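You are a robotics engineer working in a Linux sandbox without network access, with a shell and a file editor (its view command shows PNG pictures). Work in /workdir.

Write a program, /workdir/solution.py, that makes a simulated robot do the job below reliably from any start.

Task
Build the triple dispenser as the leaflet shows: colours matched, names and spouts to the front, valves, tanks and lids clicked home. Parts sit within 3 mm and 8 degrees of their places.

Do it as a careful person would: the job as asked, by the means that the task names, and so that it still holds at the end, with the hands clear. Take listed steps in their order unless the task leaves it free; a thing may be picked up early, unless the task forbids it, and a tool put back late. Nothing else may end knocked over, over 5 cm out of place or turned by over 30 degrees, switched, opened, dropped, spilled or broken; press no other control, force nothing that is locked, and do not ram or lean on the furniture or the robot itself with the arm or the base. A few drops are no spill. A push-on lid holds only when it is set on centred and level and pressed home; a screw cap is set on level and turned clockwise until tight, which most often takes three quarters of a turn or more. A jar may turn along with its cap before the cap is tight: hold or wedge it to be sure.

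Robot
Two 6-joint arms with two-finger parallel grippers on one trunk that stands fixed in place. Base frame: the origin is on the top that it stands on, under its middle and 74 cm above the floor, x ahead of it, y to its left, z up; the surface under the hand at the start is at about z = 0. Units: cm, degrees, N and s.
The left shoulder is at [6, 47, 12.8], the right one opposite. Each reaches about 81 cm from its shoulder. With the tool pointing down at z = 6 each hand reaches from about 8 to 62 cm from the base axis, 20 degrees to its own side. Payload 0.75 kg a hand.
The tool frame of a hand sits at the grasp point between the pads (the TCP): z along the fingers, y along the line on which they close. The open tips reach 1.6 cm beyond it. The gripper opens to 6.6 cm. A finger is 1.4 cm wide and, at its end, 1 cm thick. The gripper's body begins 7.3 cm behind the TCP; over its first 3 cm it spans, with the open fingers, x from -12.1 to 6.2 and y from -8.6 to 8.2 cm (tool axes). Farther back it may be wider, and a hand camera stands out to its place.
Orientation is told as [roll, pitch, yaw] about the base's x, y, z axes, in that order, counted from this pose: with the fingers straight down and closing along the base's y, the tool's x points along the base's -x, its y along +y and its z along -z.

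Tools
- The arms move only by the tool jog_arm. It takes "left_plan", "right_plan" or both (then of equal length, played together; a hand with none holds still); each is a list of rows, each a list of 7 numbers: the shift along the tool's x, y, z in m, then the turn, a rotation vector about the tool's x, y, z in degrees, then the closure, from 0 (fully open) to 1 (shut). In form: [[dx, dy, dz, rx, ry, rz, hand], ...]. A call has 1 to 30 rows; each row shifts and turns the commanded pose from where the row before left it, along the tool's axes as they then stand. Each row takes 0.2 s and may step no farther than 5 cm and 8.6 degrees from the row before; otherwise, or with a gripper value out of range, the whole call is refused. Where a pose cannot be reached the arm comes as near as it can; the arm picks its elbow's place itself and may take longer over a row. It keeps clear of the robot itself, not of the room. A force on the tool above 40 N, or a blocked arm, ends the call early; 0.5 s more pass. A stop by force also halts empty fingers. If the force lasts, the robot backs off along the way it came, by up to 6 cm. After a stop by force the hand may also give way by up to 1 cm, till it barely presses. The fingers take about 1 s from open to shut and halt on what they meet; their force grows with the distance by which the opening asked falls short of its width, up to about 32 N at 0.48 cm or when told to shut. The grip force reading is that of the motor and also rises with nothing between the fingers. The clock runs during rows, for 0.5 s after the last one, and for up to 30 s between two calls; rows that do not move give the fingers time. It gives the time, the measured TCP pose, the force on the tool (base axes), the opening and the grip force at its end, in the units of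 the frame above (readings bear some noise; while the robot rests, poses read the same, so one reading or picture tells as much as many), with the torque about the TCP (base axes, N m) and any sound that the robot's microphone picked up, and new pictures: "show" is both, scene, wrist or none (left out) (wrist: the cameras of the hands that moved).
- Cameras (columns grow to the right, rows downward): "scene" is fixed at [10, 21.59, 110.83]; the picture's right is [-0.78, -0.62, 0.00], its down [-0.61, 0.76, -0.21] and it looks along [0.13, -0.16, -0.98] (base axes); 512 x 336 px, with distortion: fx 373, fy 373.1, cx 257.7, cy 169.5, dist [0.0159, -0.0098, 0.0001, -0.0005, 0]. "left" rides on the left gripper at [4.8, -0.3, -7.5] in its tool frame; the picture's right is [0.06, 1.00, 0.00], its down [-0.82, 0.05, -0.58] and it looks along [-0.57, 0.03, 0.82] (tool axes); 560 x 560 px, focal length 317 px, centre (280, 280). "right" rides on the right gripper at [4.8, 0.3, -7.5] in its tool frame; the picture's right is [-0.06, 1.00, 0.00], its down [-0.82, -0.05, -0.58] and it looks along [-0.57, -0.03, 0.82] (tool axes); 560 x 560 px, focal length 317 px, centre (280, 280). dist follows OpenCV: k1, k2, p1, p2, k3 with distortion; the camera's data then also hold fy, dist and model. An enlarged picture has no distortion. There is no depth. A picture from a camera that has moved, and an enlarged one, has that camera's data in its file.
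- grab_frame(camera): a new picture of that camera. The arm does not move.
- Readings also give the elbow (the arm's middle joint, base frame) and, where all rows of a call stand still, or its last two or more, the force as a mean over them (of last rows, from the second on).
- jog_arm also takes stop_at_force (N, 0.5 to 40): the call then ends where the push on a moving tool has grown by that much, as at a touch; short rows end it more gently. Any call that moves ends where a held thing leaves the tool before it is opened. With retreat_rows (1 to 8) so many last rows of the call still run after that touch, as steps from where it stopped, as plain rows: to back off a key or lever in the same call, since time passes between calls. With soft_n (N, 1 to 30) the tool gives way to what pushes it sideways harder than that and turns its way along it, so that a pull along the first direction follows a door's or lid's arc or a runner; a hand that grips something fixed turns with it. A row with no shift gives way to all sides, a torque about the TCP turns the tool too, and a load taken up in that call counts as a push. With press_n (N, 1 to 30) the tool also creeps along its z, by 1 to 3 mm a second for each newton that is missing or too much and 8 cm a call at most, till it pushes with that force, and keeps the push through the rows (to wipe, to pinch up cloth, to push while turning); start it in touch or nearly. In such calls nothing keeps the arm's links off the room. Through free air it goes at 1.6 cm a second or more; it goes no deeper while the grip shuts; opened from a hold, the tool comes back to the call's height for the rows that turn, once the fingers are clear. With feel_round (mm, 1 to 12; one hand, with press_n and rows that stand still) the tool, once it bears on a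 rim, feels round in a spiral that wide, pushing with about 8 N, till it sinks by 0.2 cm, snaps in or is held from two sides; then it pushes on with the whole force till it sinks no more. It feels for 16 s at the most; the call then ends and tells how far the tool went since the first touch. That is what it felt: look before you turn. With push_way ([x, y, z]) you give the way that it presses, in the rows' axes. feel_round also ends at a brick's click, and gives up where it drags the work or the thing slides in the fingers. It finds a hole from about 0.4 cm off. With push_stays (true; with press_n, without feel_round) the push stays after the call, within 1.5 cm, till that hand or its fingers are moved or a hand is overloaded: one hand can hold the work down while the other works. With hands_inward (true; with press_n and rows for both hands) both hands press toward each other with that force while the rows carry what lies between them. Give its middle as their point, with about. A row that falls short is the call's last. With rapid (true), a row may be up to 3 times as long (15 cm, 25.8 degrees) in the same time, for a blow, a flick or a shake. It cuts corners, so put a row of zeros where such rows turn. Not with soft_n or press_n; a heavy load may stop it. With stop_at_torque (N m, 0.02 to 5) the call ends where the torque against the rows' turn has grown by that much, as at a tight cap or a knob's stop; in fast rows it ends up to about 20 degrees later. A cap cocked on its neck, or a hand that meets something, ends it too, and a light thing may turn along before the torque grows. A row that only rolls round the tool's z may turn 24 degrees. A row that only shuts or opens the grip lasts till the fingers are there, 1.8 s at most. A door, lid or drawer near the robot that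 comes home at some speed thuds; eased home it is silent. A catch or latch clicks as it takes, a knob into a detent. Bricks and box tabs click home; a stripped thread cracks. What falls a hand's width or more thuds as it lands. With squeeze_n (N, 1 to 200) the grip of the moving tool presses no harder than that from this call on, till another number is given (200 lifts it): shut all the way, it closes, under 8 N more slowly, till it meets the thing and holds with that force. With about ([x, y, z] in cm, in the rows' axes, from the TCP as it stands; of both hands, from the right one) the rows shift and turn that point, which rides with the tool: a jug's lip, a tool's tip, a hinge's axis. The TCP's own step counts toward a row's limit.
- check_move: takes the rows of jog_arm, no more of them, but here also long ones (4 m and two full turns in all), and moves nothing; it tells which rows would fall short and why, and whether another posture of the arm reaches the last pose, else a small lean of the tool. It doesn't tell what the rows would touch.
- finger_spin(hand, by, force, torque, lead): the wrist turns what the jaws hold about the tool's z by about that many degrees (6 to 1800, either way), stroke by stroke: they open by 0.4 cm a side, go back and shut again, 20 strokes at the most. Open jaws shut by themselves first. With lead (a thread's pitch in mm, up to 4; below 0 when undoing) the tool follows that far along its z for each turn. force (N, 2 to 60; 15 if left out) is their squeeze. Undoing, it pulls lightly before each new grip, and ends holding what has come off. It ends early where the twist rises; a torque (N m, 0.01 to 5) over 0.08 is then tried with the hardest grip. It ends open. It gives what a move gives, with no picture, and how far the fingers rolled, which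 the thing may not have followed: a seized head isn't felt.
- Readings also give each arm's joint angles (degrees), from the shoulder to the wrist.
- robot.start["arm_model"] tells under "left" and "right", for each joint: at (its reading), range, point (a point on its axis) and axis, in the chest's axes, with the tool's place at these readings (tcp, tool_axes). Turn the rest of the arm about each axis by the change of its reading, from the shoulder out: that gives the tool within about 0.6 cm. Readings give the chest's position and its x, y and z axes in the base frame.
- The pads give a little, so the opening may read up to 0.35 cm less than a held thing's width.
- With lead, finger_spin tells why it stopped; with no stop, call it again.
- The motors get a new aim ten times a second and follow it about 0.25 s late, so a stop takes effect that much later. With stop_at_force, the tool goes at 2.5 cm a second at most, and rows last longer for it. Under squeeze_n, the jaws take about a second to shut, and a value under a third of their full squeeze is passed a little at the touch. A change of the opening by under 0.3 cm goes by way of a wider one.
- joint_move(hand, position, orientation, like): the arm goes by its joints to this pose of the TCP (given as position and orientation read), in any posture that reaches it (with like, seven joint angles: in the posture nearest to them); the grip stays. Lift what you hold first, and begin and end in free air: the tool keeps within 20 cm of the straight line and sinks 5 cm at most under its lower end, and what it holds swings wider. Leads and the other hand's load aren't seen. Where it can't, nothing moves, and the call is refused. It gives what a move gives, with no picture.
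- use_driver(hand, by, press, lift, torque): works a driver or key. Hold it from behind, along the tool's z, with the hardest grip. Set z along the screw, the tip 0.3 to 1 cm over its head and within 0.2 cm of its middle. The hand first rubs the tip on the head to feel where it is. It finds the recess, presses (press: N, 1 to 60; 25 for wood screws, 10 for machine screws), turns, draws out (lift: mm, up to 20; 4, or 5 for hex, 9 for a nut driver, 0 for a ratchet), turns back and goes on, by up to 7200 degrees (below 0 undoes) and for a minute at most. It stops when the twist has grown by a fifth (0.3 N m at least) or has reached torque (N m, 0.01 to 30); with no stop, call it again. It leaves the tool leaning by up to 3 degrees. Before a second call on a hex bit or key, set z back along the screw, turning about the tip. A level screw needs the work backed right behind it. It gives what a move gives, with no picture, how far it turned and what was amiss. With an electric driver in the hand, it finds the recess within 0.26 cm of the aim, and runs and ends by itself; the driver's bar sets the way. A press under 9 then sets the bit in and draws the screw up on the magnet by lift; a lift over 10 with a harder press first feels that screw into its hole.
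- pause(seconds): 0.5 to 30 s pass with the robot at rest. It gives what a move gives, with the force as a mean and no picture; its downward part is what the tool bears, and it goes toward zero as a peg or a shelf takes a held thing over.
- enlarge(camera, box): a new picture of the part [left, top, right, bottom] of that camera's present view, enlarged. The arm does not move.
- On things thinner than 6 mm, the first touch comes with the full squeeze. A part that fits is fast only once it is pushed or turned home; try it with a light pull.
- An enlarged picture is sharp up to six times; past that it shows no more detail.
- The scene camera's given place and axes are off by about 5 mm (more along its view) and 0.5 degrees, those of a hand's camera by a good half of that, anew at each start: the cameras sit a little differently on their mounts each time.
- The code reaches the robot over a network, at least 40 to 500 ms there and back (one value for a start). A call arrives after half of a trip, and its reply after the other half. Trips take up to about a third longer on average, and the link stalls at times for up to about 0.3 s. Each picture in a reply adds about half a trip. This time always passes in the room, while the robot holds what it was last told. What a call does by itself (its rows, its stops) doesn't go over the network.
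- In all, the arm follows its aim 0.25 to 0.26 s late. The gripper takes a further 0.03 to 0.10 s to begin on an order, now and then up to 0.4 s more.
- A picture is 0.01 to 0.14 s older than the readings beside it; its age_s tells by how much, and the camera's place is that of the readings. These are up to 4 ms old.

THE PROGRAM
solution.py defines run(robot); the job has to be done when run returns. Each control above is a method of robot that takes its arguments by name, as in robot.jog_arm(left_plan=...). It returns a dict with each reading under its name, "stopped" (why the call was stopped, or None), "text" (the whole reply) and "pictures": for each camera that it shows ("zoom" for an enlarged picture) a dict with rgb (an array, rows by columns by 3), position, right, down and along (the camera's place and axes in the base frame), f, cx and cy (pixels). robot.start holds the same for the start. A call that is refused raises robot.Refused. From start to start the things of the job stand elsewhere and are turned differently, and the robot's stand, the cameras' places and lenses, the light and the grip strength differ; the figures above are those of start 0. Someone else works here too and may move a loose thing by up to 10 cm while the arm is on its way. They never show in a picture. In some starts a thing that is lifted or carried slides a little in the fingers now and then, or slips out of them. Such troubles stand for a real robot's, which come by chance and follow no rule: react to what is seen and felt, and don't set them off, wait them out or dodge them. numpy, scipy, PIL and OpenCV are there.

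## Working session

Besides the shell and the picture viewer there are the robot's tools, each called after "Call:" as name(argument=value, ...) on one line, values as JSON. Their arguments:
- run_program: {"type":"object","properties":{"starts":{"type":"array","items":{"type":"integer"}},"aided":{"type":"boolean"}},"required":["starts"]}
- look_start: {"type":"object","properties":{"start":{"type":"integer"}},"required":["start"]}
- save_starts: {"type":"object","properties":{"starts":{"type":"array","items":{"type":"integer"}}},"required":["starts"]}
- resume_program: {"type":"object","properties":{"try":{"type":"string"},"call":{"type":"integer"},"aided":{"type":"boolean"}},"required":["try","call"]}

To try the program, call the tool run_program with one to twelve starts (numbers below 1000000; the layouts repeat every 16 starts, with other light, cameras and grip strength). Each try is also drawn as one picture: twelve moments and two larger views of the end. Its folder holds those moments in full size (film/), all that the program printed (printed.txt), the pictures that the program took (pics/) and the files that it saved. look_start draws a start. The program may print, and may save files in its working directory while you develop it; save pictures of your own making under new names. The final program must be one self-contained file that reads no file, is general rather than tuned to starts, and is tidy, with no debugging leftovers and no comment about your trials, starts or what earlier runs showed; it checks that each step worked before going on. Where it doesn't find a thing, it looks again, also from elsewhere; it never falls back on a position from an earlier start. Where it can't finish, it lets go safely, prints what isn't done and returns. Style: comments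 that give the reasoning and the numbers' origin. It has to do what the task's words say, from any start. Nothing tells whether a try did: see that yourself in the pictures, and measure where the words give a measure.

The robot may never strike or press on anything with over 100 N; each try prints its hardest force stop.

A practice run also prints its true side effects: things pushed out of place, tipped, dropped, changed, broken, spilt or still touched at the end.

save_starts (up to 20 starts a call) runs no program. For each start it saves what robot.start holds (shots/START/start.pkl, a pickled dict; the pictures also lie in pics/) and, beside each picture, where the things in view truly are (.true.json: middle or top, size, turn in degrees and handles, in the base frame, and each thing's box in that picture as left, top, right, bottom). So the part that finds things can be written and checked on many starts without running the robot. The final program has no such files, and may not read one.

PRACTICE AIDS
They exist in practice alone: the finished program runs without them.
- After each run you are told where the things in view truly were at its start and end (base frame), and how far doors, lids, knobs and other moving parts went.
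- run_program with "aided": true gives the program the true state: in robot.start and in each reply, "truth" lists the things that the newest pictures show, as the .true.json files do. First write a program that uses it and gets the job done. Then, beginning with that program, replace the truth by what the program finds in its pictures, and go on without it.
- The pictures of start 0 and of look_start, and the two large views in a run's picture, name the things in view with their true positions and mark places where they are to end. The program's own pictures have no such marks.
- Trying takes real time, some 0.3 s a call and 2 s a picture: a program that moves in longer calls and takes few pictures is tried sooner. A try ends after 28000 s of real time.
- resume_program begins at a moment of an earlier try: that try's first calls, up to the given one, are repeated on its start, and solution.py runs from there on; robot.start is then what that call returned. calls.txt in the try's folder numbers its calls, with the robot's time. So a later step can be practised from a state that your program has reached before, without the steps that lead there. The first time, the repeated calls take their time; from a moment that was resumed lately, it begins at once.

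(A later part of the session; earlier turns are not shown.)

Call:
run_program(starts=[240,241,242,243,244,245,246,247,248,249,250,251])

```text
start 240: the program ran to its end; ended at 1144 s after 719 calls; force stops 0; side effects: none; picture: runs/067_start240/film.png
truly, at the start (base frame, cm): name plate middle [15.7, -16.6, 1.2], turned 131.0 degrees; rubber seal middle [16.5, 18.6, 0.5], turned 110.0 degrees; strainer middle [23.8, 10.5, 1.5], turned 38.0 degrees; name plate middle [49.2, -20.2, 1.2], turned -143.0 degrees; rubber seal middle [49.0, 7.9, 0.5], turned -74.0 degrees; strainer middle [49.9, -0.7, 1.5], turned -83.0 degrees; name plate middle [52.6, -6.6, 1.2], turned -10.0 degrees; rubber seal middle [32.6, 40.7, 0.5], turned -85.0 degrees; strainer middle [38.5, -18.6, 1.5], turned -115.0 degrees; dosing valve middle [31.1, 49.5, 2.6], turned 72.0 degrees; dispenser tank middle [40.4, 32.2, 4.0], turned -92.0 degrees; tank lid middle [38.9, -28.6, 1.2], turned 55.0 degrees; dosing valve middle [30.9, 30.4, 2.6], turned -95.0 degrees; dispenser tank middle [51.8, 42.2, 4.0], turned -171.0 degrees; tank lid middle [41.2, -9.5, 1.2], turned -82.0 degrees; dosing valve middle [40.6, 40.3, 2.6], turned -96.0 degrees
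truly, at the end (base frame, cm): name plate middle [27.3, 18.5, 1.8], turned -90.0 degrees; name plate middle [27.3, 10.0, 1.8], turned -90.0 degrees; rubber seal middle [36.6, 1.5, 6.9], turned -94.0 degrees; name plate middle [27.3, 1.5, 1.8], turned -90.0 degrees; dosing valve middle [35.2, 18.5, 5.4], turned -90.0 degrees; dispenser tank middle [36.5, 18.5, 10.4], turned -118.0 degrees; tank lid middle [36.5, 18.5, 14.8], turned 152.0 degrees; dosing valve middle [35.2, 10.0, 5.4], turned -90.0 degrees; dispenser tank middle [36.5, 10.0, 10.4], turned 131.0 degrees; tank lid middle [36.5, 10.0, 14.8], turned -125.0 degrees; dosing valve middle [35.2, 1.5, 5.4], turned -90.0 degrees; dispenser tank middle [36.5, 1.5, 10.4], turned -142.0 degrees; tank lid middle [36.5, 1.5, 14.8], turned -103.0 degrees
base [36.35 10.12 -0.14  0.53] n 18 least 17 fronts? 2 t 98.8
The dispenser is built.
g.pla r-24 x3 wedge1; b.pla l-24 wedge1; o.tan l-8 | TOPt . . snap, pop . PINCHo.v snap
owed 0 0.930 cpu 184

start 241: the program ran to its end; ended at 1240 s after 701 calls; force stops 0; side effects: none; picture: runs/067_start241/film.png
truly, at the start (base frame, cm): name plate middle [16.1, -18.5, 1.2], turned 119.0 degrees; rubber seal middle [39.6, 12.6, 0.5], turned 169.0 degrees; strainer middle [20.7, -26.2, 1.5], turned -81.0 degrees; name plate middle [11.8, -29.9, 1.2], turned -66.0 degrees; rubber seal middle [28.7, 42.5, 0.5], turned 70.0 degrees; strainer middle [44.3, -15.2, 1.5], turned -53.0 degrees; name plate middle [28.1, -16.0, 1.2], turned 112.0 degrees; rubber seal middle [44.1, 44.1, 0.5], turned 79.0 degrees; strainer middle [56.9, -20.2, 1.5], turned 43.0 degrees; dosing valve middle [26.4, 50.3, 2.6], turned 126.0 degrees; dispenser tank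 middle [40.8, 33.2, 4.0], turned -65.0 degrees; tank lid middle [46.6, -33.4, 1.2], turned -57.0 degrees; dosing valve middle [31.5, 24.4, 2.6], turned -70.0 degrees; dispenser tank middle [55.1, 39.7, 4.0], turned 177.0 degrees; tank lid middle [36.6, -16.0, 1.2], turned -91.0 degrees; dosing valve middle [21.9, 35.2, 2.6], turned -110.0 degrees
truly, at the end (base frame, cm): name plate middle [22.3, 13.5, 1.8], turned -90.0 degrees; name plate middle [22.3, 5.0, 1.8], turned -90.0 degrees; strainer middle [31.5, 5.0, 14.1], turned -33.0 degrees; name plate middle [22.3, -3.5, 1.8], turned -90.0 degrees; rubber seal middle [31.5, -3.4, 6.9], turned 19.0 degrees; dosing valve middle [30.2, 13.5, 5.4], turned -90.0 degrees; dispenser tank middle [31.5, 13.5, 10.4], turned -106.0 degrees; tank lid middle [31.5, 13.5, 14.8], turned 46.0 degrees; dosing valve middle [30.2, 5.0, 5.4], turned -90.0 degrees; dispenser tank middle [31.5, 5.0, 10.4], turned 117.0 degrees; tank lid middle [31.5, 5.0, 14.8], turned -112.0 degrees; dosing valve middle [30.2, -3.5, 5.4], turned -90.0 degrees; dispenser tank middle [31.5, -3.5, 10.4], turned -117.0 degrees; tank lid middle [31.5, -3.5, 14.8], turned -36.0 degrees
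base [31.52  4.95 -0.03 -0.11] n 18 least 13 fronts? 2 t 102.7
The dispenser is built.
!pla c94 ; <orange plate is not where it was.>; o.val l0 wedge1 snap; b.tan l0 | TOPt . . . snap, pop . PINCHb.v snap; o.tan l-16 x2 | TOPt . . . snap, pop . PINCHo.v snap; str r-40 pop | PINCHb.v snap
owed 0 0.927 cpu 170

start 242: the program ran to its end; ended at 998 s after 668 calls; force stops 0; side effects: none; picture: runs/067_start242/film.png
truly, at the start (base frame, cm): name plate middle [41.2, 0.3, 1.2], turned -171.0 degrees; rubber seal middle [59.3, 54.8, 0.5], turned 147.0 degrees; strainer middle [50.4, -15.5, 1.5], turned -110.0 degrees; name plate middle [16.5, -9.5, 1.2], turned 164.0 degrees; rubber seal middle [47.3, 29.0, 0.5], turned -23.0 degrees; strainer middle [44.7, -25.7, 1.5], turned -166.0 degrees; name plate middle [42.3, 5.5, 1.2], turned 2.0 degrees; strainer middle [47.7, -7.2, 1.5], turned 91.0 degrees; dosing valve middle [26.6, 56.5, 2.6], turned -108.0 degrees; dispenser tank middle [34.0, 42.4, 4.0], turned -87.0 degrees; tank lid middle [25.7, -23.2, 1.2], turned -142.0 degrees; dosing valve middle [17.6, 32.8, 2.6], turned -79.0 degrees; dispenser tank middle [48.1, 44.1, 4.0], turned -105.0 degrees; tank lid middle [26.4, -5.5, 1.2], turned -80.0 degrees; dosing valve middle [21.9, 43.6, 2.6], turned -81.0 degrees; dispenser tank middle [38.9, 29.4, 4.0], turned -120.0 degrees
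truly, at the end (base frame, cm): name plate middle [22.3, 23.5, 1.8], turned -90.0 degrees; name plate middle [22.3, 15.0, 1.8], turned -90.0 degrees; rubber seal middle [31.5, 6.5, 6.9], turned -44.0 degrees; name plate middle [22.3, 6.5, 1.8], turned -90.0 degrees; dosing valve middle [30.2, 23.5, 5.4], turned -90.0 degrees; dispenser tank middle [31.5, 23.5, 10.4], turned -122.0 degrees; tank lid middle [31.5, 23.5, 14.8], turned -61.0 degrees; dosing valve middle [30.2, 15.0, 5.4], turned -90.0 degrees; dispenser tank middle [31.5, 15.0, 10.4], turned -167.0 degrees; tank lid middle [31.5, 15.0, 14.8], turned -59.0 degrees; dosing valve middle [30.2, 6.5, 5.4], turned -90.0 degrees; dispenser tank middle [31.5, 6.5, 10.4], turned 176.0 degrees; tank lid middle [31.5, 6.5, 14.8], turned -82.0 degrees
base [31.73 15.20 -0.05  0.25] n 18 least 8 fronts? 1 t 90.2
The dispenser is built.
g.pla l0 wedge1
owed 0 0.931 cpu 147

start 243: the program ran to its end; ended at 1306 s after 773 calls; force stops 0; side effects: none; picture: runs/067_start243/film.png
truly, at the start (base frame, cm): name plate middle [25.9, -28.7, 1.2], turned 62.0 degrees; rubber seal middle [53.4, 49.4, 0.5], turned 150.0 degrees; strainer middle [20.1, 6.1, 1.5], turned -56.0 degrees; name plate middle [51.5, -9.8, 1.2], turned 132.0 degrees; rubber seal middle [37.2, 27.1, 0.5], turned 146.0 degrees; strainer middle [46.7, 18.3, 1.5], turned -60.0 degrees; name plate middle [51.8, -3.0, 1.2], turned -152.0 degrees; rubber seal middle [38.0, 34.9, 0.5], turned 89.0 degrees; strainer middle [56.8, -18.5, 1.5], turned 5.0 degrees; dosing valve middle [19.6, 38.5, 2.6], turned -64.0 degrees; dispenser tank middle [47.5, 38.3, 4.0], turned -104.0 degrees; tank lid middle [43.1, -30.0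, 1.2], turned 62.0 degrees; dosing valve middle [28.7, 29.0, 2.6], turned -72.0 degrees; dispenser tank middle [34.8, 54.8, 4.0], turned -98.0 degrees; tank lid middle [43.9, -4.4, 1.2], turned -117.0 degrees; dosing valve middle [36.1, 41.7, 2.6], turned -74.0 degrees
truly, at the end (base frame, cm): name plate middle [27.3, 18.5, 1.8], turned -90.0 degrees; name plate middle [27.3, 10.0, 1.8], turned -90.0 degrees; rubber seal middle [36.5, 1.5, 6.9], turned 139.0 degrees; name plate middle [27.3, 1.5, 1.8], turned -90.0 degrees; strainer middle [36.5, 1.5, 14.1], turned 46.0 degrees; dosing valve middle [35.2, 18.5, 5.4], turned -90.0 degrees; dispenser tank middle [36.5, 18.5, 10.4], turned -132.0 degrees; tank lid middle [36.5, 18.5, 14.8], turned 162.0 degrees; dosing valve middle [35.2, 10.0, 5.4], turned -90.0 degrees; dispenser tank middle [36.5, 10.0, 10.4], turned -179.0 degrees; tank lid middle [36.5, 10.0, 14.8], turned -156.0 degrees; dosing valve middle [35.2, 1.5, 5.4], turned -90.0 degrees; dispenser tank middle [36.5, 1.5, 10.4], turned -161.0 degrees; tank lid middle [36.5, 1.5, 14.8], turned 17.0 degrees
base [36.86  9.68  0.01 -0.67] n 18 least 19 fronts? 0 t 105.5
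The dispenser is built.
!val c203 ; <there is no room for hand at blu>; sea l0 wedge0 ease15>10; !sea c380 ; <fingers met something over seal.>; !sea c390 ; <left hand met something on its way d>
owed 0 0.931 cpu 185

start 244: the program ran to its end; ended at 1104 s after 673 calls; force stops 0; side effects: none; picture: runs/067_start244/film.png
truly, at the start (base frame, cm): name plate middle [32.7, -19.8, 1.2], turned 107.0 degrees; rubber seal middle [33.3, 56.7, 0.5], turned 90.0 degrees; strainer middle [22.1, -27.9, 1.5], turned -103.0 degrees; name plate middle [19.8, -14.7, 1.2], turned -59.0 degrees; rubber seal middle [18.3, 8.4, 0.5], turned 143.0 degrees; strainer middle [53.4, -28.7, 1.5], turned -129.0 degrees; name plate middle [46.2, -7.8, 1.2], turned -81.0 degrees; rubber seal middle [44.7, 24.4, 0.5], turned -62.0 degrees; strainer middle [49.9, 8.5, 1.5], turned -125.0 degrees; dosing valve middle [22.1, 50.5, 2.6], turned -78.0 degrees; dispenser tank middle [42.4, 39.6, 4.0], turned -62.0 degrees; tank lid middle [40.8, -30.7, 1.2], turned 103.0 degrees; dosing valve middle [21.3, 26.7, 2.6], turned -96.0 degrees; dispenser tank middle [47.5, 51.0, 4.0], turned -162.0 degrees; tank lid middle [29.5, -11.2, 1.2], turned -14.0 degrees; dosing valve middle [29.7, 37.5, 2.6], turned -121.0 degrees
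truly, at the end (base frame, cm): name plate middle [27.3, 18.5, 1.8], turned -90.0 degrees; name plate middle [27.3, 10.0, 1.8], turned -90.0 degrees; rubber seal middle [36.5, 1.5, 6.9], turned 165.0 degrees; name plate middle [27.3, 1.5, 1.8], turned -89.0 degrees; dosing valve middle [35.2, 18.5, 5.4], turned -90.0 degrees; dispenser tank middle [36.5, 18.5, 10.4], turned -82.0 degrees; tank lid middle [36.5, 18.5, 14.9], turned -159.0 degrees; dosing valve middle [35.2, 10.0, 5.4], turned -90.0 degrees; dispenser tank middle [36.5, 10.0, 10.4], turned 138.0 degrees; tank lid middle [36.5, 10.0, 14.8], turned -33.0 degrees; dosing valve middle [35.2, 1.5, 5.4], turned -90.0 degrees; dispenser tank middle [36.5, 1.5, 10.4], turned 52.0 degrees; tank lid middle [36.5, 1.5, 14.8], turned -114.0 degrees
base [36.76  9.55 -0.07 -0.48] n 18 least 15 fronts? 2 t 93.6
The dispenser is built.
o.pla r0 wedge0 ease14>-1; sea l0 pop | PINCHo.v snap
owed 0 0.930 cpu 155

start 245: the program ran to its end; ended at 1285 s after 730 calls; force stops 0; side effects: none; picture: runs/067_start245/film.png
truly, at the start (base frame, cm): name plate middle [14.1, -26.2, 1.2], turned -143.0 degrees; rubber seal middle [17.3, 15.7, 0.5], turned -140.0 degrees; strainer middle [17.5, -2.9, 1.5], turned -115.0 degrees; name plate middle [45.6, -29.7, 1.2], turned -103.0 degrees; rubber seal middle [50.7, 24.9, 0.5], turned -133.0 degrees; strainer middle [51.9, -5.5, 1.5], turned 165.0 degrees; name plate middle [54.3, -13.5, 1.2], turned 102.0 degrees; rubber seal middle [19.4, 24.3, 0.5], turned 120.0 degrees; strainer middle [60.3, -12.2, 1.5], turned -9.0 degrees; dosing valve middle [19.7, 40.0, 2.6], turned -124.0 degrees; dispenser tank middle [45.4, 39.6, 4.0], turned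 -64.0 degrees; tank lid middle [29.3, -22.6, 1.2], turned 87.0 degrees; dosing valve middle [30.4, 30.7, 2.6], turned -94.0 degrees; dispenser tank middle [51.0, 51.0, 4.0], turned -111.0 degrees; tank lid middle [32.2, -13.1, 1.2], turned -77.0 degrees; dosing valve middle [32.5, 44.5, 2.6], turned 21.0 degrees
truly, at the end (base frame, cm): name plate middle [27.3, 18.5, 1.8], turned -90.0 degrees; rubber seal middle [36.5, 1.5, 6.9], turned -120.0 degrees; name plate middle [27.3, 10.0, 1.8], turned -90.0 degrees; name plate middle [27.3, 1.5, 1.8], turned -90.0 degrees; dosing valve middle [35.2, 18.5, 5.4], turned -90.0 degrees; dispenser tank middle [36.5, 18.5, 10.4], turned -103.0 degrees; tank lid middle [36.5, 18.5, 14.8], turned 168.0 degrees; dosing valve middle [35.2, 10.0, 5.4], turned -90.0 degrees; dispenser tank middle [36.5, 10.0, 10.4], turned -171.0 degrees; tank lid middle [36.5, 10.0, 14.8], turned -80.0 degrees; dosing valve middle [35.2, 1.5, 5.4], turned -90.0 degrees; dispenser tank middle [36.5, 1.5, 10.4], turned -145.0 degrees; tank lid middle [36.5, 1.5, 14.8], turned 47.0 degrees
base [36.31 10.17 -0.06  0.66] n 18 least 17 fronts? 0 t 103.0
The dispenser is built.
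o.pla r-8 wedge1; sea l0 wedge1; b.lid l0 | TOPl . . snap, pop . PINCHb.v snap; g.lid l-32 wedge1 | TOPl . . snap .
owed 0 0.930 cpu 173

start 246: the program ran to its end; ended at 1309 s after 701 calls; force stops 0; side effects: none; picture: runs/067_start246/film.png
truly, at the start (base frame, cm): name plate middle [21.3, 1.8, 1.2], turned 176.0 degrees; rubber seal middle [21.4, -14.1, 0.5], turned 20.0 degrees; strainer middle [62.9, -25.3, 1.5], turned -171.0 degrees; name plate middle [14.0, -7.1, 1.2], turned -82.0 degrees; rubber seal middle [22.0, -3.5, 0.5], turned -147.0 degrees; strainer middle [44.5, 2.5, 1.5], turned -62.0 degrees; name plate middle [59.3, -17.5, 1.2], turned 41.0 degrees; rubber seal middle [44.2, 11.0, 0.5], turned 52.0 degrees; strainer middle [31.0, -25.8, 1.5], turned -126.0 degrees; dosing valve middle [34.2, 40.4, 2.6], turned -105.0 degrees; dispenser tank middle [39.7, 29.1, 4.0], turned -65.0 degrees; tank lid middle [37.9, -44.0, 1.2], turned 33.0 degrees; dosing valve middle [23.3, 19.3, 2.6], turned -84.0 degrees; dispenser tank middle [47.1, 38.1, 4.0], turned -124.0 degrees; tank lid middle [45.0, -14.1, 1.2], turned -109.0 degrees; dosing valve middle [26.4, 28.2, 2.6], turned -104.0 degrees
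truly, at the end (base frame, cm): name plate middle [27.3, 8.5, 1.8], turned -89.0 degrees; name plate middle [27.3, 0.0, 1.8], turned -90.0 degrees; strainer middle [36.5, 8.6, 14.1], turned -105.0 degrees; name plate middle [27.3, -8.5, 1.8], turned -90.0 degrees; rubber seal middle [36.5, 0.1, 6.9], turned -27.0 degrees; dosing valve middle [35.2, 8.5, 5.4], turned -90.0 degrees; dispenser tank middle [36.5, 8.5, 10.4], turned -105.0 degrees; tank lid middle [36.5, 8.5, 14.8], turned 31.0 degrees; dosing valve middle [35.2, 0.0, 5.4], turned -90.0 degrees; dispenser tank middle [36.5, 0.0, 10.4], turned -163.0 degrees; tank lid middle [36.5, 0.0, 14.8], turned -148.0 degrees; dosing valve middle [35.2, -8.5, 5.4], turned -90.0 degrees; dispenser tank middle [36.5, -8.5, 10.4], turned 155.0 degrees; tank lid middle [36.5, -8.5, 14.8], turned 115.0 degrees
base [36.49  0.32 -0.04  0.47] n 18 least 14 fronts? 1 t 110.6
The dispenser is built.

owed 0 0.931 cpu 162

start 247: the program ran to its end; ended at 1098 s after 677 calls; force stops 0; side effects: none; picture: runs/067_start247/film.png
truly, at the start (base frame, cm): name plate middle [41.3, -1.7, 1.2], turned 35.0 degrees; rubber seal middle [54.4, 49.4, 0.5], turned 102.0 degrees; strainer middle [18.9, -25.4, 1.5], turned -148.0 degrees; name plate middle [39.6, -17.1, 1.2], turned -85.0 degrees; rubber seal middle [49.1, 40.0, 0.5], turned -53.0 degrees; strainer middle [42.2, 16.5, 1.5], turned -70.0 degrees; name plate middle [53.7, -23.6, 1.2], turned 4.0 degrees; rubber seal middle [34.0, 50.5, 0.5], turned 107.0 degrees; strainer middle [23.6, -4.8, 1.5], turned -179.0 degrees; dosing valve middle [19.5, 52.2, 2.6], turned -107.0 degrees; dispenser tank middle [33.5, 41.5, 4.0], turned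 -85.0 degrees; tank lid middle [36.0, -26.0, 1.2], turned -84.0 degrees; dosing valve middle [21.8, 34.7, 2.6], turned -66.0 degrees; dispenser tank middle [34.8, 59.5, 4.0], turned -91.0 degrees; tank lid middle [31.9, -5.5, 1.2], turned -83.0 degrees; dosing valve middle [23.0, 44.3, 2.6], turned -97.0 degrees
truly, at the end (base frame, cm): name plate middle [22.3, 23.5, 1.8], turned -90.0 degrees; name plate middle [22.3, 15.0, 1.8], turned -90.0 degrees; rubber seal middle [31.5, 23.5, 6.9], turned -114.0 degrees; strainer middle [31.5, 15.0, 14.1], turned -91.0 degrees; name plate middle [22.3, 6.5, 1.8], turned -90.0 degrees; dosing valve middle [30.2, 23.5, 5.4], turned -90.0 degrees; dispenser tank middle [31.5, 23.5, 10.4], turned -108.0 degrees; tank lid middle [31.5, 23.5, 14.8], turned -6.0 degrees; dosing valve middle [30.2, 15.0, 5.4], turned -90.0 degrees; dispenser tank middle [31.5, 15.0, 10.4], turned -175.0 degrees; tank lid middle [31.5, 15.0, 14.8], turned -61.0 degrees; dosing valve middle [30.2, 6.5, 5.4], turned -90.0 degrees; dispenser tank middle [31.5, 6.5, 10.4], turned -144.0 degrees; tank lid middle [31.5, 6.5, 14.9], turned -18.0 degrees
base [31.61 15.30 -0.06  0.67] n 18 least 15 fronts? 0 t 95.7
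The dispenser is built.

owed 0 0.931 cpu 160

start 248: the program ran to its end; ended at 1051 s after 681 calls; force stops 0; side effects: none; picture: runs/067_start248/film.png
truly, at the start (base frame, cm): name plate middle [22.6, 15.8, 1.2], turned -23.0 degrees; rubber seal middle [44.4, 14.3, 0.5], turned 138.0 degrees; strainer middle [51.4, 22.3, 1.5], turned 1.0 degrees; name plate middle [50.8, -24.7, 1.2], turned 159.0 degrees; rubber seal middle [47.7, 56.3, 0.5], turned -58.0 degrees; strainer middle [16.6, -5.8, 1.5], turned 77.0 degrees; name plate middle [21.2, 3.1, 1.2], turned -40.0 degrees; rubber seal middle [44.9, 20.4, 0.5], turned -51.0 degrees; strainer middle [16.5, -14.9, 1.5], turned 121.0 degrees; dosing valve middle [31.6, 52.1, 2.6], turned -84.0 degrees; dispenser tank middle [39.9, 46.9, 4.0], turned -78.0 degrees; tank lid middle [33.3, -20.4, 1.2], turned -42.0 degrees; dosing valve middle [18.3, 32.9, 2.6], turned -102.0 degrees; dispenser tank middle [59.8, 42.8, 4.0], turned -105.0 degrees; tank lid middle [46.7, 3.5, 1.2], turned 59.0 degrees; dosing valve middle [27.9, 41.0, 2.6], turned -80.0 degrees
truly, at the end (base frame, cm): name plate middle [27.3, 23.5, 1.8], turned -90.0 degrees; name plate middle [27.3, 15.0, 1.8], turned -90.0 degrees; name plate middle [27.3, 6.5, 1.8], turned -90.0 degrees; rubber seal middle [36.5, 23.5, 6.9], turned -112.0 degrees; dosing valve middle [35.2, 23.5, 5.4], turned -90.0 degrees; dispenser tank middle [36.5, 23.5, 10.4], turned -118.0 degrees; tank lid middle [36.5, 23.5, 14.8], turned 39.0 degrees; dosing valve middle [35.2, 15.0, 5.4], turned -90.0 degrees; dispenser tank middle [36.5, 15.0, 10.4], turned -131.0 degrees; tank lid middle [36.5, 15.0, 14.8], turned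 82.0 degrees; dosing valve middle [35.2, 6.5, 5.4], turned -90.0 degrees; dispenser tank middle [36.5, 6.5, 10.4], turned 171.0 degrees; tank lid middle [36.5, 6.5, 14.9], turned -180.0 degrees
base [36.35 15.65 -0.04  0.25] n 18 least 18 fronts? 1 t 91.4
The dispenser is built.
!pla c57 ; <orange plate is not where it was.>; sea l0 pop snap
owed 0 0.930 cpu 159

start 249: the program ran to its end; ended at 1051 s after 721 calls; force stops 0; side effects: none; picture: runs/067_start249/film.png
truly, at the start (base frame, cm): name plate middle [12.8, -19.1, 1.2], turned 150.0 degrees; rubber seal middle [25.1, 43.2, 0.5], turned -89.0 degrees; strainer middle [23.0, -6.3, 1.5], turned 94.0 degrees; name plate middle [14.9, 11.2, 1.2], turned 158.0 degrees; rubber seal middle [37.8, 20.8, 0.5], turned -171.0 degrees; strainer middle [25.0, -24.3, 1.5], turned 62.0 degrees; name plate middle [51.0, -26.4, 1.2], turned 9.0 degrees; rubber seal middle [53.1, 44.7, 0.5], turned -74.0 degrees; strainer middle [42.0, 10.0, 1.5], turned -102.0 degrees; dosing valve middle [28.5, 54.3, 2.6], turned 157.0 degrees; dispenser tank middle [52.1, 38.6, 4.0], turned -4.0 degrees; tank lid middle [41.5, -30.6, 1.2], turned -176.0 degrees; dosing valve middle [17.6, 36.0, 2.6], turned -80.0 degrees; dispenser tank middle [40.4, 49.9, 4.0], turned -109.0 degrees; tank lid middle [41.0, -4.8, 1.2], turned -107.0 degrees; dosing valve middle [28.2, 36.2, 2.6], turned -57.0 degrees
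truly, at the end (base frame, cm): name plate middle [22.3, 23.5, 1.8], turned -90.0 degrees; name plate middle [22.3, 15.0, 1.8], turned -90.0 degrees; rubber seal middle [31.5, 15.0, 6.9], turned 131.0 degrees; name plate middle [22.3, 6.5, 1.8], turned -90.0 degrees; dosing valve middle [30.2, 23.5, 5.4], turned -90.0 degrees; dispenser tank middle [31.5, 23.5, 10.4], turned -26.0 degrees; tank lid middle [31.5, 23.5, 14.8], turned -74.0 degrees; dosing valve middle [30.2, 15.0, 5.4], turned -90.0 degrees; dispenser tank middle [31.5, 15.0, 10.4], turned -170.0 degrees; tank lid middle [31.5, 15.0, 14.8], turned -88.0 degrees; dosing valve middle [30.2, 6.5, 5.4], turned -90.0 degrees; dispenser tank middle [31.5, 6.5, 10.4], turned -158.0 degrees; tank lid middle [31.5, 6.5, 14.8], turned -41.0 degrees
base [31.73 15.10 -0.07 -0.11] n 18 least 19 fronts? 0 t 94.4
The dispenser is built.
o.pla r0 wedge1; g.pla l0 wedge1
owed 0 0.931 cpu 159

start 250: the program ran to its end; ended at 1159 s after 686 calls; force stops 0; side effects: none; picture: runs/067_start250/film.png
truly, at the start (base frame, cm): name plate middle [49.9, -11.7, 1.2], turned -57.0 degrees; rubber seal middle [51.3, -1.4, 0.5], turned -23.0 degrees; strainer middle [44.2, -0.2, 1.5], turned -130.0 degrees; name plate middle [62.6, -30.4, 1.2], turned 174.0 degrees; rubber seal middle [31.7, 33.7, 0.5], turned 176.0 degrees; strainer middle [14.1, -8.3, 1.5], turned 142.0 degrees; name plate middle [23.1, -4.1, 1.2], turned 67.0 degrees; rubber seal middle [46.4, 16.1, 0.5], turned -177.0 degrees; strainer middle [35.9, -50.2, 1.5], turned 23.0 degrees; dosing valve middle [18.3, 32.6, 2.6], turned -102.0 degrees; dispenser tank middle [39.8, 21.3, 4.0], turned -84.0 degrees; tank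 lid middle [49.9, -30.2, 1.2], turned -53.0 degrees; dosing valve middle [19.4, 9.3, 2.6], turned -139.0 degrees; dispenser tank middle [46.4, 29.1, 4.0], turned -79.0 degrees; tank lid middle [38.3, -19.0, 1.2], turned 133.0 degrees; dosing valve middle [18.1, 19.2, 2.6], turned 17.0 degrees
truly, at the end (base frame, cm): name plate middle [27.3, 8.5, 1.8], turned -90.0 degrees; strainer middle [36.5, -8.5, 14.1], turned -50.0 degrees; name plate middle [27.3, 0.0, 1.8], turned -90.0 degrees; name plate middle [27.3, -8.5, 1.8], turned -90.0 degrees; rubber seal middle [36.5, 0.0, 6.9], turned 122.0 degrees; dosing valve middle [35.2, 8.5, 5.4], turned -90.0 degrees; dispenser tank middle [36.5, 8.5, 10.4], turned -101.0 degrees; tank lid middle [36.5, 8.5, 14.8], turned -75.0 degrees; dosing valve middle [35.2, 0.0, 5.4], turned -90.0 degrees; dispenser tank middle [36.5, 0.0, 10.4], turned -119.0 degrees; tank lid middle [36.5, 0.0, 14.8], turned 50.0 degrees; dosing valve middle [35.2, -8.5, 5.4], turned -90.0 degrees; dispenser tank middle [36.5, -8.5, 10.4], turned -26.0 degrees; tank lid middle [36.5, -8.5, 14.8], turned -84.0 degrees
base [36.08 -0.41 -0.04 -0.83] n 18 least 15 fronts? 1 t 98.6
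The dispenser is built.
o.tan l-32 pop | TOPt snap, snap .
owed 0 0.927 cpu 164

start 251: the program ran to its end; ended at 1054 s after 667 calls; force stops 0; side effects: none; picture: runs/067_start251/film.png
truly, at the start (base frame, cm): name plate middle [17.8, -23.3, 1.2], turned 150.0 degrees; rubber seal middle [53.9, 3.9, 0.5], turned -169.0 degrees; strainer middle [49.8, -16.3, 1.5], turned -50.0 degrees; name plate middle [53.0, -25.2, 1.2], turned -170.0 degrees; rubber seal middle [50.7, 56.0, 0.5], turned -76.0 degrees; strainer middle [16.0, 2.0, 1.5], turned 50.0 degrees; name plate middle [24.6, -20.6, 1.2], turned 104.0 degrees; rubber seal middle [52.5, 17.2, 0.5], turned 21.0 degrees; strainer middle [46.5, 0.8, 1.5], turned 20.0 degrees; dosing valve middle [30.9, 50.6, 2.6], turned 137.0 degrees; dispenser tank middle [54.5, 39.5, 4.0], turned -112.0 degrees; tank lid middle [44.1, -35.7, 1.2], turned -118.0 degrees; dosing valve middle [33.2, 29.0, 2.6], turned -62.0 degrees; dispenser tank middle [46.5, 50.1, 4.0], turned -101.0 degrees; tank lid middle [36.1, -11.5, 1.2], turned 175.0 degrees; dosing valve middle [31.6, 39.4, 2.6], turned -82.0 degrees
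truly, at the end (base frame, cm): name plate middle [27.3, 18.5, 1.8], turned -90.0 degrees; rubber seal middle [36.5, 1.5, 6.9], turned 150.0 degrees; strainer middle [36.5, 1.4, 14.1], turned -32.0 degrees; name plate middle [27.3, 10.0, 1.8], turned -90.0 degrees; name plate middle [27.3, 1.5, 1.8], turned -90.0 degrees; strainer middle [36.5, 9.9, 14.1], turned 66.0 degrees; dosing valve middle [35.2, 18.5, 5.4], turned -90.0 degrees; dispenser tank middle [36.5, 18.5, 10.4], turned -147.0 degrees; tank lid middle [36.5, 18.5, 14.8], turned -18.0 degrees; dosing valve middle [35.2, 10.0, 5.4], turned -90.0 degrees; dispenser tank middle [36.5, 10.0, 10.4], turned -161.0 degrees; tank lid middle [36.5, 10.0, 14.8], turned -126.0 degrees; dosing valve middle [35.2, 1.5, 5.4], turned -90.0 degrees; dispenser tank middle [36.5, 1.5, 10.4], turned -154.0 degrees; tank lid middle [36.5, 1.5, 14.8], turned 162.0 degrees
base [36.66  9.67 -0.14 -0.49] n 18 least 5 fronts? 2 t 93.9
The dispenser is built.
b.pla r-40 x2 wedge1
owed 0 0.931 cpu 157
```

```bash
cd /workdir && cp -r src src_v8; f=runs/067_start243/detail.txt; grep -n '^==\|TROUBLE\|PRINT\|DONE' $f | cut -c1-170 | sed -n 7,40p; n=$(grep -n 'fingers met something' $f | head -1 | cut -d: -f1); sed -n "$((n-16)),$((n+45))p" $f | cut -c1-150
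```

```text
144:== green plate [ 51.75 -10.22] right tilt -8 cost 6.9 -> [17.50 -4.50] t259 c140 [  71.61   27.15   91.10    7.50   66.07 -124.28]
169:DONE g.pla r-8 relay 
171:== green plate [17.46 -4.44] left tilt 0 cost 0.0 -> green t315 c166 [-59.74  22.45  97.44   0.00  60.11  30.69]
200:DONE g.pla l0 
209:== blue valve [21.18 38.40] left tilt 0 cost 0.1 -> blue t371 c198 [-42.89  19.08  97.89   0.00  63.03 -42.49]
211:TROUBLE there is no room for the hand at the blue valve []
212:PRINT Trying again: there is no room for the hand at the blue valve.
215:== green valve [30.23 28.47] left tilt 0 cost 0.1 -> green t381 c215 [-50.34  30.00  79.79   0.00  70.21 -49.97]
254:DONE g.val l0 x2 snap
256:== orange valve [37.95 41.82] left tilt 0 cost 0.2 -> orange t436 c246 [-56.01  45.03  52.86   0.00  82.11 -55.77]
293:DONE o.val l0 snap
295:== blue valve [21.43 38.94] left tilt 16 cost 1.4 -> blue t485 c276 [-38.19  27.01  86.17  -9.94  79.71 -35.13]
332:DONE b.val l16 snap
335:== seal [38.57 34.51] left tilt 0 cost 0.0 -> blue t530 c306 [-42.94  17.01  95.46   0.00  67.54  -2.77]
375:DONE sea l0 wedge0 ease15>10
379:== seal [54.19 48.15] left tilt 0 cost 0.0 -> green t578 c339 [-50.35  28.34  77.28   0.00  74.37   9.83]
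411:DONE sea l0 
415:== seal [37.52 26.22] left tilt -8 cost 2.5 -> orange t626 c368 [-55.78  36.65  63.21  -0.64  72.16   4.56]
427:TROUBLE the fingers met something over the seal []
428:PRINT Trying again: the fingers met something over the seal.
430:== seal [37.71 26.77] left tilt 0 cost 1.9 -> orange t646 c380 [-56.03  44.40  48.99   0.00  86.61   4.17]
438:TROUBLE the left hand met something on its way down []
439:PRINT Trying again: the left hand met something on its way down.
441:== seal [37.76 26.87] left tilt -16 cost 1.9 -> orange t663 c390 [-55.54  30.66  74.67  -1.50  58.73   5.26]
474:DONE sea l-16 
479:== blue tank [48.07 37.95] left tilt 0 cost 0.0 -> blue t708 c419 [-42.98  14.06  89.63   0.00  76.31  -2.77]
509:DONE b.tan l0 
529:== green tank [35.18 54.27] left tilt 0 cost 0.0 -> green t772 c458 [-50.38  26.29  70.80   0.00  82.91   9.82]
560:DONE g.tan l0 
577:== orange tank [45.65 26.18] left tilt -8 cost 0.8 -> orange t830 c495 [-55.82  35.81  54.93  -0.62  81.28   4.45]
609:DONE o.tan l-8 
627:== strainer [47.26 17.90] left tilt 0 cost 0.0 -> blue t891 c533 [-42.99  13.02  85.33   0.00  81.65  -2.78]
659:DONE str l0 
663:== strainer [20.71  5.97] left tilt 0 cost 0.0 -> green t935 c562 [-50.40  25.84  65.83   0.00  88.33   9.81]
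DONE sea l0 
      fit 94 base True c368 308 0.93 [ 0.04  0.00  0.01  0.05 -0.10  0.06] [0.01 0.01 0.02]
      fit 95 seated seal -0.03 c368 44 1.00 [ 0.02 -0.01 -0.04 -0.24  0.00 -0.07] [0.02 0.03 0.07]

== seal [37.52 26.22] left tilt -8 cost 2.5 -> orange t626 c368 [-55.78  36.65  63.21  -0.64  72.16   4.56]
      fit 96 table c370 35 1.00 [ 0.01  0.02  0.01 -0.02 -0.00  0.53] [0.03 0.03 0.11]
      fit 97 table c372 45 1.00 [-0.02 -0.00  0.01 -0.01 -0.01  0.09] [0.02 0.02 0.06]
  approach (0.6,) from [-0.13 -0.02  4.05 -0.17  0.31  0.11]
    c373 [ 0.00 -0.03  3.20 -0.18  0.23  0.18] F [ 1.10 -0.80  2.30] step [-0.06  0.97  0.63  0.18 -1.69]
    c374 [-0.02  0.10  2.19  0.17  0.07  0.02] F [ 1.20 -0.20  2.40] step [-0.00  0.90  0.75  0.01 -1.70]
    c375 [0.10 0.05 1.44 0.14 0.10 0.08] F [ 1.60 -0.80  2.50] step [-0.00  0.96  0.52 -0.24 -1.56]
    c376 [-0.05 -0.11  0.48 -0.47 -0.16 -0.13] F [ 1.00 -0.30  1.60] step [-0.00  0.89  0.73 -0.32 -1.71]
  lower [0.05 0.60 0.60] from [-0.05 -0.11  0.48 -0.47 -0.16 -0.13] drag 2.5
    c377 [-0.07 -0.11  0.45 -0.48 -0.03 -0.25] F [-3.40  2.60 11.20] step [-0.00  0.60  0.15  0.27 -0.59]
    c378 [-0.07 -0.12  0.45 -0.55  0.03 -0.26] F [-2.40  2.00  7.80] step [-0.00 -0.50 -0.24  0.03  0.74]
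  blocked
TROUBLE the fingers met something over the seal []
PRINT Trying again: the fingers met something over the seal.

== seal [37.71 26.77] left tilt 0 cost 1.9 -> orange t646 c380 [-56.03  44.40  48.99   0.00  86.61   4.17]
      fit 98 table c382 33 1.00 [-0.00 -0.00 -0.01  0.00  0.00 -0.07] [0.03 0.02 0.11]
      fit 99 table c384 44 1.00 [-0.01 -0.01  0.00 -0.00  0.00 -0.04] [0.02 0.01 0.06]
  approach (0.6,) from [-0.09 -0.07  3.98  0.08  0.05 -0.16]
    c385 [-0.10 -0.03  3.12  0.11  0.02 -0.24] F [ 1.50 -1.00  2.40] step [ 0.15  0.83  0.66  0.24 -1.54]
    c386 [-0.02 -0.06  2.25  0.15 -0.01 -0.26] F [ 1.20 -0.90  2.40] step [-0.00  0.91  0.55  0.19 -1.50]
    c387 [ 0.03 -0.05  1.55  0.19 -0.04 -0.29] F [ 1.30 -0.70  2.40] step [-0.00  0.83  0.65  0.14 -1.52]
    c388 [ 0.02 -0.03  0.68  0.14 -0.08 -0.31] F [-0.40 -1.10 10.80] step [-0.00  0.95  0.75  0.06 -1.73]
TROUBLE the left hand met something on its way down []
PRINT Trying again: the left hand met something on its way down.

== seal [37.76 26.87] left tilt -16 cost 1.9 -> orange t663 c390 [-55.54  30.66  74.67  -1.50  58.73   5.26]
      fit 100 table c392 37 1.00 [ 0.00 -0.00 -0.01  0.01  0.02  0.34] [0.03 0.03 0.10]
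      fit 101 table c394 47 1.00 [-0.01  0.02  0.00  0.00  0.01 -0.02] [0.03 0.02 0.05]
  approach (0.6,) from [-0.20 -0.06  3.90 -0.01  0.21 -0.21]
    c395 [-0.04 -0.12  3.12 -0.04  0.10 -0.34] F [ 1.40 -0.80  2.60] step [ 0.01  1.08  0.54  0.34 -1.73]
    c396 [ 0.01  0.02  2.26  0.02  0.04 -0.34] F [ 0.70 -0.90  2.80] step [-0.00  0.97  0.73  0.24 -1.74]
    c397 [ 0.05  0.06  1.42  0.16 -0.05 -0.23] F [ 1.40 -1.20  2.80] step [-0.00  1.05  0.61 -0.26 -1.69]
    c398 [ 0.06  0.11  0.61  0.02 -0.17  0.13] F [ 1.20 -0.80  2.40] step [-0.00  1.07  0.58 -0.47 -1.66]
  lower [0.05 0.60 0.60] from [ 0.06  0.11  0.61  0.02 -0.17  0.13] drag 2.8
    c399 [ 0.07  0.11  0.31 -0.15 -0.28  0.15] F [-2.80  4.50 16.00] step [ 0.00  0.80  0.29 -0.50 -1.01]
    c400 [ 0.08  0.11  0.31 -0.22 -0.22  0.23] F [-1.40  2.60  8.10] step [-0.00 -0.37 -0.16  0.07  0.52]
  blocked
      fit 102 held c403 38 1.00 [-0.08  0.10  0.06  0.07 -0.19 -0.04] [0.04 0.03 0.05]
      held moved [ 0.11  0.03 -0.10 -0.17 -0.10  0.09] w 2.43 True
      fit 103 base True c405 153 0.97 [ 0.03 -0.01  0.01 -0.03  0.02 -0.05] [0.02 0.01 0.03]
      fit 104 held c405 38 1.00 [-0.01  0.02  0.01  0.27  0.11 -0.02] [0.03 0.03 0.04]
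      held moved [ 0.01  0.00 -0.02 -0.12  0.26  0.06] w 2.43 True
  approach (2.6,) from [0.13 0.21 4.24 1.21 0.32 0.24]
    c406 [0.09 0.05 3.43 0.66 0.30 0.04] F [ 1.10 -1.60  2.80] step [ 0.06  0.09  1.54 -0.49 -2.03]
    c407 [0.06 0.16 2.56 0.75 0.33 0.04] F [ 1.60 -1.60  2.50] step [ 0.00  0.11  1.49 -0.25 -1.81]
      fit 105 base True c408 132 0.91 [ 0.08  0.01 -0.02  0.26 -0.21  0.03] [0.02 0.01 0.02]
      fit 106 held c408 77 1.00 [-0.03  0.02  0.04  0.44 -0.09 -0.06] [0.02 0.02 0.03]
      held moved [ 0.02 -0.01 -0.04 -0.36  0.21  0.17] w 2.43 True
  lower [1.50 0.37 0.60] from [-0.09  0.23  2.59  1.16  0.20  0.05] drag 2.8
    c409 [-0.02 -0.06  2.20  0.37  0.02 -0.27] F [ 1.40 -2.20  2.40] step [ 0.00  0.12  0.60 -0.11 -1.17]
    c410 [-0.05 -0.04  1.95  0.20 -0.08 -0.22] F [ 1.30 -2.40  2.70] step [ 0.00  0.06  0.65  0.08 -0.77]
    c411 [-0.02 -0.05  1.71  0.19 -0.10 -0.39] F [ 0.70 -1.70  2.80] step [-0.00  0.12  0.53  0.10 -0.70]
    c412 [ 0.02 -0.05  1.51  0.21 -0.08  0.02] F [ 1.30 -2.00  2.60] step [ 0.00  0.04  0.36  0.08 -0.43]
  lower [0.12 0.40] from [ 0.02 -0.05  1.51  0.21 -0.08  0.02] drag 2.8
    c413 [ 0.10 -0.04  1.13 -0.10 -0.38  0.03] F [ 2.10 -2.90  2.80] step [ 0.00  0.19  0.47 -0.01 -0.65]
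    c414 [ 0.10 -0.02  0.86 -0.13 -0.52  0.09] F [ 1.70 -2.40  3.40] step [ 0.00  0.20  0.45 -0.01 -0.65]
    c415 [ 0.11 -0.04  0.45 -0.30 -0.63  0.15] F [ 2.30 -3.80  3.60] step [ 0.00  0.20  0.44 -0.01 -0.65]
```

```bash
cd /workdir && python3 - <<'P'
import cv2,numpy as np
d='runs/067_start243/'
ims=[cv2.imread(d+'o%03d.jpg'%n) for n in (96,99,101)]
cv2.imwrite('v/a.png',np.hstack([cv2.resize(i,(450,450)) for i in ims]))
P
sed -n 135,356p src/60_plan.py
```

```text
# The hand's turns on a part that is not round, and their costs. A valve is taken by its sides,
# clear of its push bar; a plate by its faces, or by its ends where the hand has to lean that way.
GRASP_YAWS = {"plate": {90: 0.0, 270: 0.0, 0: 2.0, 180: 2.0}, "valve": {0: 0.0, 180: 0.0}}
TILTS = (0, -8, 8, -16, 16, -24, 24, -32, 32, -40, 40)
HOVER = 4.0        # a hand waits this far above a place to look at it

Move = collections.namedtuple("Move", "cost side tilt grasp goal")
NO_MOVE = Move(np.inf, None, None, None, None)


def pinch(kind):
    """The place between the pads where a part is held, in the tool's axes."""
    return shift(z=TIP - HOLDS[kind].depth)


def grasp(kind, yaw, tilt):
    """The tool's pose in the part's axes; the hand tilts about the closing line."""
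    hold = HOLDS[kind]
    height = hold.height + hold.depth * np.cos(np.radians(tilt)) + 0.7 * abs(np.sin(np.radians(tilt)))
    return shift(z=height) @ turn(z=yaw) @ turn(y=tilt) @ DOWN @ inv(pinch(kind))


def width(part, tool):
    """The part's width between the fingers of a tool posed in its axes."""
    solids = part.solids[:3:2] if part.kind == "valve" else part.solids[:1]     # a valve's push bar counts too
    return np.ptp(np.concatenate([solid.corners for solid in solids]) @ tool[:3, 1])


def gape(part, tool):
    """How wide the fingers are before they take the part and after they let it go."""
    return round(min(width(part, tool) + 2.4, 6.6), 1)


def station_cost(room, side, pose, opening, limit=np.inf):
    """The cost of bringing the hand straight down to a pose, or infinity from
    `limit` on. At the very end the tips are meant to come close to things."""
    points, cost, gap = hand_points(opening), 0.0, Room.FAR
    for height in (0, 1.1, HOVER):
        q = inverse(shift(z=height) @ pose, side)
        cost = max(cost, posture_cost(q))
        if cost + 2.5 * max(0, 1.3 - gap) >= limit:
            return np.inf
        distance, lowest = room.clearance(q, side, points)
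        gap = min(gap, distance if height else apply(pose, points[points[:, 2] < -2.5])[:, 2].min() - 0.6)
        if min(gap, distance) < 0.15 or lowest < -0.1:
            return np.inf
    return cost + 2.5 * max(0, 1.3 - gap)


def best_move(room, part, pose, goal, sides=tuple(SHOULDERS)):
    """The best way for one hand to take a part from a pose to a goal. A round
    part may be taken, and set down, with the hand turned any way."""
    turns, best = GRASP_YAWS.get(part.kind, {None: 0.0}), NO_MOVE
    for tilt, side, turned in itertools.product(TILTS, sides, turns):
        cost = abs(tilt) / 12 + turns[turned] + 1.5 * part.failures[side, tilt]
        if cost < best.cost:
            options = [grasp(part.kind, yaw, tilt) for yaw in (range(0, 360, 20) if turned is None else [turned])]
            opening = gape(part, options[0])
            setting, set_down = best_station(room, side, goal, options, opening, best.cost - cost)
            taking, taken = best_station(room, side, pose, options, opening, best.cost - cost - setting)
            if cost + setting + taking < best.cost:
                best = Move(cost + setting + taking, side, tilt, taken, goal @ set_down @ inv(taken))
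    return best


def best_station(room, side, pose, grasps, opening, limit):
    """The least cost under `limit` of holding a part at a pose, and which of these grasps has it."""
    best = np.inf, None
    for option in sorted(grasps, key=lambda option: turn_cost(pose @ option, side)):
        cost = turn_cost(pose @ option, side)
        if cost < min(limit, best[0]):
            cost += station_cost(room, side, pose @ option, opening, min(limit, best[0]) - cost)
        if cost < min(limit, best[0]):
            cost += room.guard(side, pose @ option)
        if cost < min(limit, best[0]):
            best = cost, option
    return best


def turn_cost(tool, side):
    """Other things being equal, the camera faces the shoulder, so the wrist turns least."""
    outward = (tool[:3, 3] - SHOULDERS[side])[:2]
    return 0.15 * (1 + tool[:2, 0] @ outward / norm(outward))


# Setting a part down on the way, and taking it anew, is worth this much awkwardness.
RELAY = 4.0


def free_places(room, sides):
    """Places on the table, the handiest for these arms first."""
    def bother(place):
        """A rough guess: arms work best 28 to 50 cm from their shoulders, and with room round the part."""
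        reaches = [norm(place - SHOULDERS[side][:2]) for side in sides]
        gap = room.distance(np.array([[*place, 0.5], [*place, 5]]), 4.0)
        return sum(max(0, reach - 50, 56 - 2 * reach) / 4 for reach in reaches) + 0.6 * (Room.FAR - gap) + 99 * (gap < 0.8)

    places = []
    for place in sorted(map(np.array, itertools.product(np.arange(13, 49, 1.5), np.arange(-45, 45, 1.5))), key=bother):
        if len(places) < 15 and all(norm(place - other) > 3.5 for other in places) and bother(place) < 50:
            places.append(place)
    return places


def best_relay(room, later, part, goal):
    """The move to a free place on the table from which a part best goes on to its
    goal, with the cost of both moves. `later` is the room as it will be by then."""
    first, second = best_move(room, part, part.pose, part.pose).side, best_move(later, part, goal, goal).side
    best = NO_MOVE
    for count, place in enumerate(free_places(later, (first, second)) if first and second else ()):
        if count >= 5 and best.side:
            break
        x, y = place - SHOULDERS[second][:2]
        for yaw in range(0, 360, 90 if part.kind in GRASP_YAWS else 360):
            pose = shift(*place) @ turn(z=np.degrees(np.arctan2(y, x)) + yaw)
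            onward = best_move(later, part, pose, goal, [second]).cost + RELAY
            move = best_move(room, part, part.pose, pose, [first]) if onward < best.cost else NO_MOVE
            if move.cost + onward < best.cost:
                best = move._replace(cost=move.cost + onward)
    return best


# How far from its foot a fallen part is pinched: near its middle, a strainer on its flange, a valve level with its push bar.
WAISTS = {"plate": 1.2, "valve": 2.65, "seal": 0.45, "tank": 4.0, "strainer": 2.35, "lid": 1.2}


def fallen_grasps(room, part):
    """The ways to take a fallen part, as (cost, side, tilt, grasp). The fingers close along a
    fairly level line across its axis or, on a plate or a lid, from its top to its underside."""
    up, planes = part.pose[2, :3], whole_solids(part.kind, part.colour)[0].planes
    juts = Room([Thing("juts", None, np.eye(4), part.solids[1::2])], None) if part.kind == "valve" else None
    bearings = range(0, 360, 90) if part.kind in GRASP_YAWS else np.degrees(np.arctan2(up[1], up[0])) + np.arange(0, 360, 30)
    lines = [turn(z=bearing)[:3, 0] for bearing in bearings]
    lines += [np.array([0, 0, z]) for z in (-1, 1) if part.kind in ("plate", "lid")]
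    for line, side, tilt in itertools.product((line for line in lines if abs(line @ up) < 0.65), SHOULDERS, range(-56, 57, 8)):
        down = (line * (line @ up) - up) / np.sqrt(1 - (line @ up) ** 2)
        for lift in np.arange(0, 2, 0.3):
            point = (0, 0, WAISTS[part.kind]) + lift * up
            tool = frame(point, np.c_[np.cross(line, down), line, down]) @ turn(y=tilt) @ inv(pinch(part.kind))
            fingers = apply(tool, hand_points(round(width(part, tool), 1)))
            # The pads must be on the part, and across a round one at its widest.
            if (planes @ (*point, 1)).max() > 0.15 or (part.kind not in GRASP_YAWS and not line[2] and norm(point[:2]) > 0.5):
                break
            off_table = apply(part.pose, fingers)[:, 2].min() > part.lowest(part.pose) + 0.12
            if off_table and not (juts and juts.distance(fingers) < 0.2):
                cost = station_cost(room, side, part.pose @ tool, gape(part, tool)) + 1.5 * part.failures[side, tilt]
                if cost < np.inf:
                    yield cost + abs(tilt) / 30 + 4 * abs(line @ up) + turn_cost(part.pose @ tool, side), side, tilt, tool
                    break


def resting_poses(part, tool):
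    """The poses in which a hand that holds a part so can let it go on the table, turned about the
    closing line, each with a cost: 8 for each quarter turn that it then lacks to being upright."""
    line, top, leans = tool[:3, 1], (0, 0, 1), {0: 0, 90: 90, -90: 90, 180: 180}
    if abs(line[2]) > 0.5:
        # Held from top to underside, it can only be laid down where there is more room.
        top, leans = (1, 0, 0) if part.kind == "plate" else -tool[:3, 2], {0: 150, 180: 150}
    elif part.kind == "seal":
        leans = {0: 0, 180: 0}
    elif part.kind == "valve":
        # Upside down it leans on its stub. It cannot lie on its spout, so from there it goes round by its back.
        back = -1 if line[1] < -0.5 else 1
        leans = {0: 0, 90 * back: 90, 142 * back: 142} | ({-90: 90, -142: 142} if abs(line[1]) < 0.5 else {-145 * back: 215})
    for lean, lack in leans.items():
        # Up to 16 degrees short of that, it drops the rest of the way by itself.
        for short in (0, 8, -8, 16, -16):
            pose = turn(y=lean + short) @ frame(rotation=np.array([np.cross(line, top), line, top]))
            lowest = min(part.lowest(pose), apply(pose @ tool, hand_points(6.6))[:, 2].min() - 0.1)
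            if lowest > part.lowest(pose) - 0.6:
                middle = apply(pose, (0, 0, WAISTS[part.kind]))
                yield lack / 11 + abs(short) / 8 + (middle[2] - lowest) / 2, shift(*-middle[:2], -lowest) @ pose


def handy(pose):
    """Whether a hand can lean in over the top end of a part that is left lying so."""
    tool = tool_at(*pose[:2, 3], 2, np.degrees(np.arctan2(*-pose[1::-1, 2])), -40)
    postures = [q * (1, 1, 1, 1, 1, 0) for side in SHOULDERS if (q := inverse(tool, side)) is not None]
    return abs(pose[2, 2]) > 0.5 or any(posture_cost(q) < 1 for q in postures)


def best_tumble(room, part):
    """The move that gets a fallen part nearest to standing. A hand that leans one way to take it and the other
    way to set it down turns it by up to a quarter. With no room for that, it is brought to where there is."""
    plans = [(taking + lack, side, tilt, tool, pose)
             for taking, side, tilt, tool in fallen_grasps(room, part) for lack, pose in resting_poses(part, tool)]
    places, best = {side: free_places(room, (side, side)) for side in SHOULDERS}, NO_MOVE
    for cost, side, tilt, tool, pose in sorted(plans, key=lambda plan: plan[0]):
        if cost + 0.5 > best.cost:
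            break
        cost += room.guard(side, part.pose @ tool)
        for place in [place for place in places[side] if norm(place - part.middle()[:2]) > 3 and cost < best.cost][:4]:
            options = [turn(z=yaw) @ pose @ tool for yaw in range(0, 360, 30) if handy(shift(*place) @ turn(z=yaw) @ pose)]
            setting, option = best_station(room, side, shift(*place), options, gape(part, tool), best.cost - cost)
            if cost + setting < best.cost:
                best = Move(cost + setting, side, tilt, tool, shift(*place) @ option @ inv(tool))
    return best


def best_shove(room, part):
    """The push, 3 cm long, that gets a part clearest of what it lies against. The move's grasp is the tool's
    pose behind it. The tips go as low as there is room for them, so that the part slides rather than tips."""
    body, corners, best = Room([part], None), apply(part.pose, part.corners), NO_MOVE
    fingers, top = hand_points(0.0)[hand_points(0.0)[:, 2] > -4], corners[:, 2].max()
    for bearing in range(0, 360, 20):
        way = turn(z=bearing)[:3, 0]
        before, soon, after = (room.distance(corners + far * way) for far in (0, 1, 3))
        if soon < before - 0.1 or after < before + 0.6:
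            continue
        for depth, yaw, tilt in itertools.product((3.2, 1.8, 1.2, 0.7), range(0, 360, 45), (0, -16, 16, -32, 32, -48, 48)):
            cost = 2 * (Room.FAR - after) + abs(tilt) / 12 - depth
            if cost >= best.cost or depth > top - 0.15:
                continue
            tool = tool_at(*part.middle()[:2], top - depth, bearing + yaw, tilt) @ shift(z=-TIP)
            sweep = np.concatenate([apply(tool, fingers) + (0, 0, height) for height in range(4)])
            tool = shift(*-way * next(back for back in np.arange(0, 20, 0.2) if body.distance(sweep - back * way) > 0.3)) @ tool
            for side in SHOULDERS:
                total = cost + part.failures[side, tilt]
                total += max(station_cost(room, side, shift(*far * way) @ tool, 0.0, best.cost - total) for far in (0, 3.3))
                if total < best.cost and room.guard(side, tool) < np.inf:
                    best = Move(total, side, tilt, inv(part.pose) @ tool, shift(*3 * way) @ part.pose)
    return best
```

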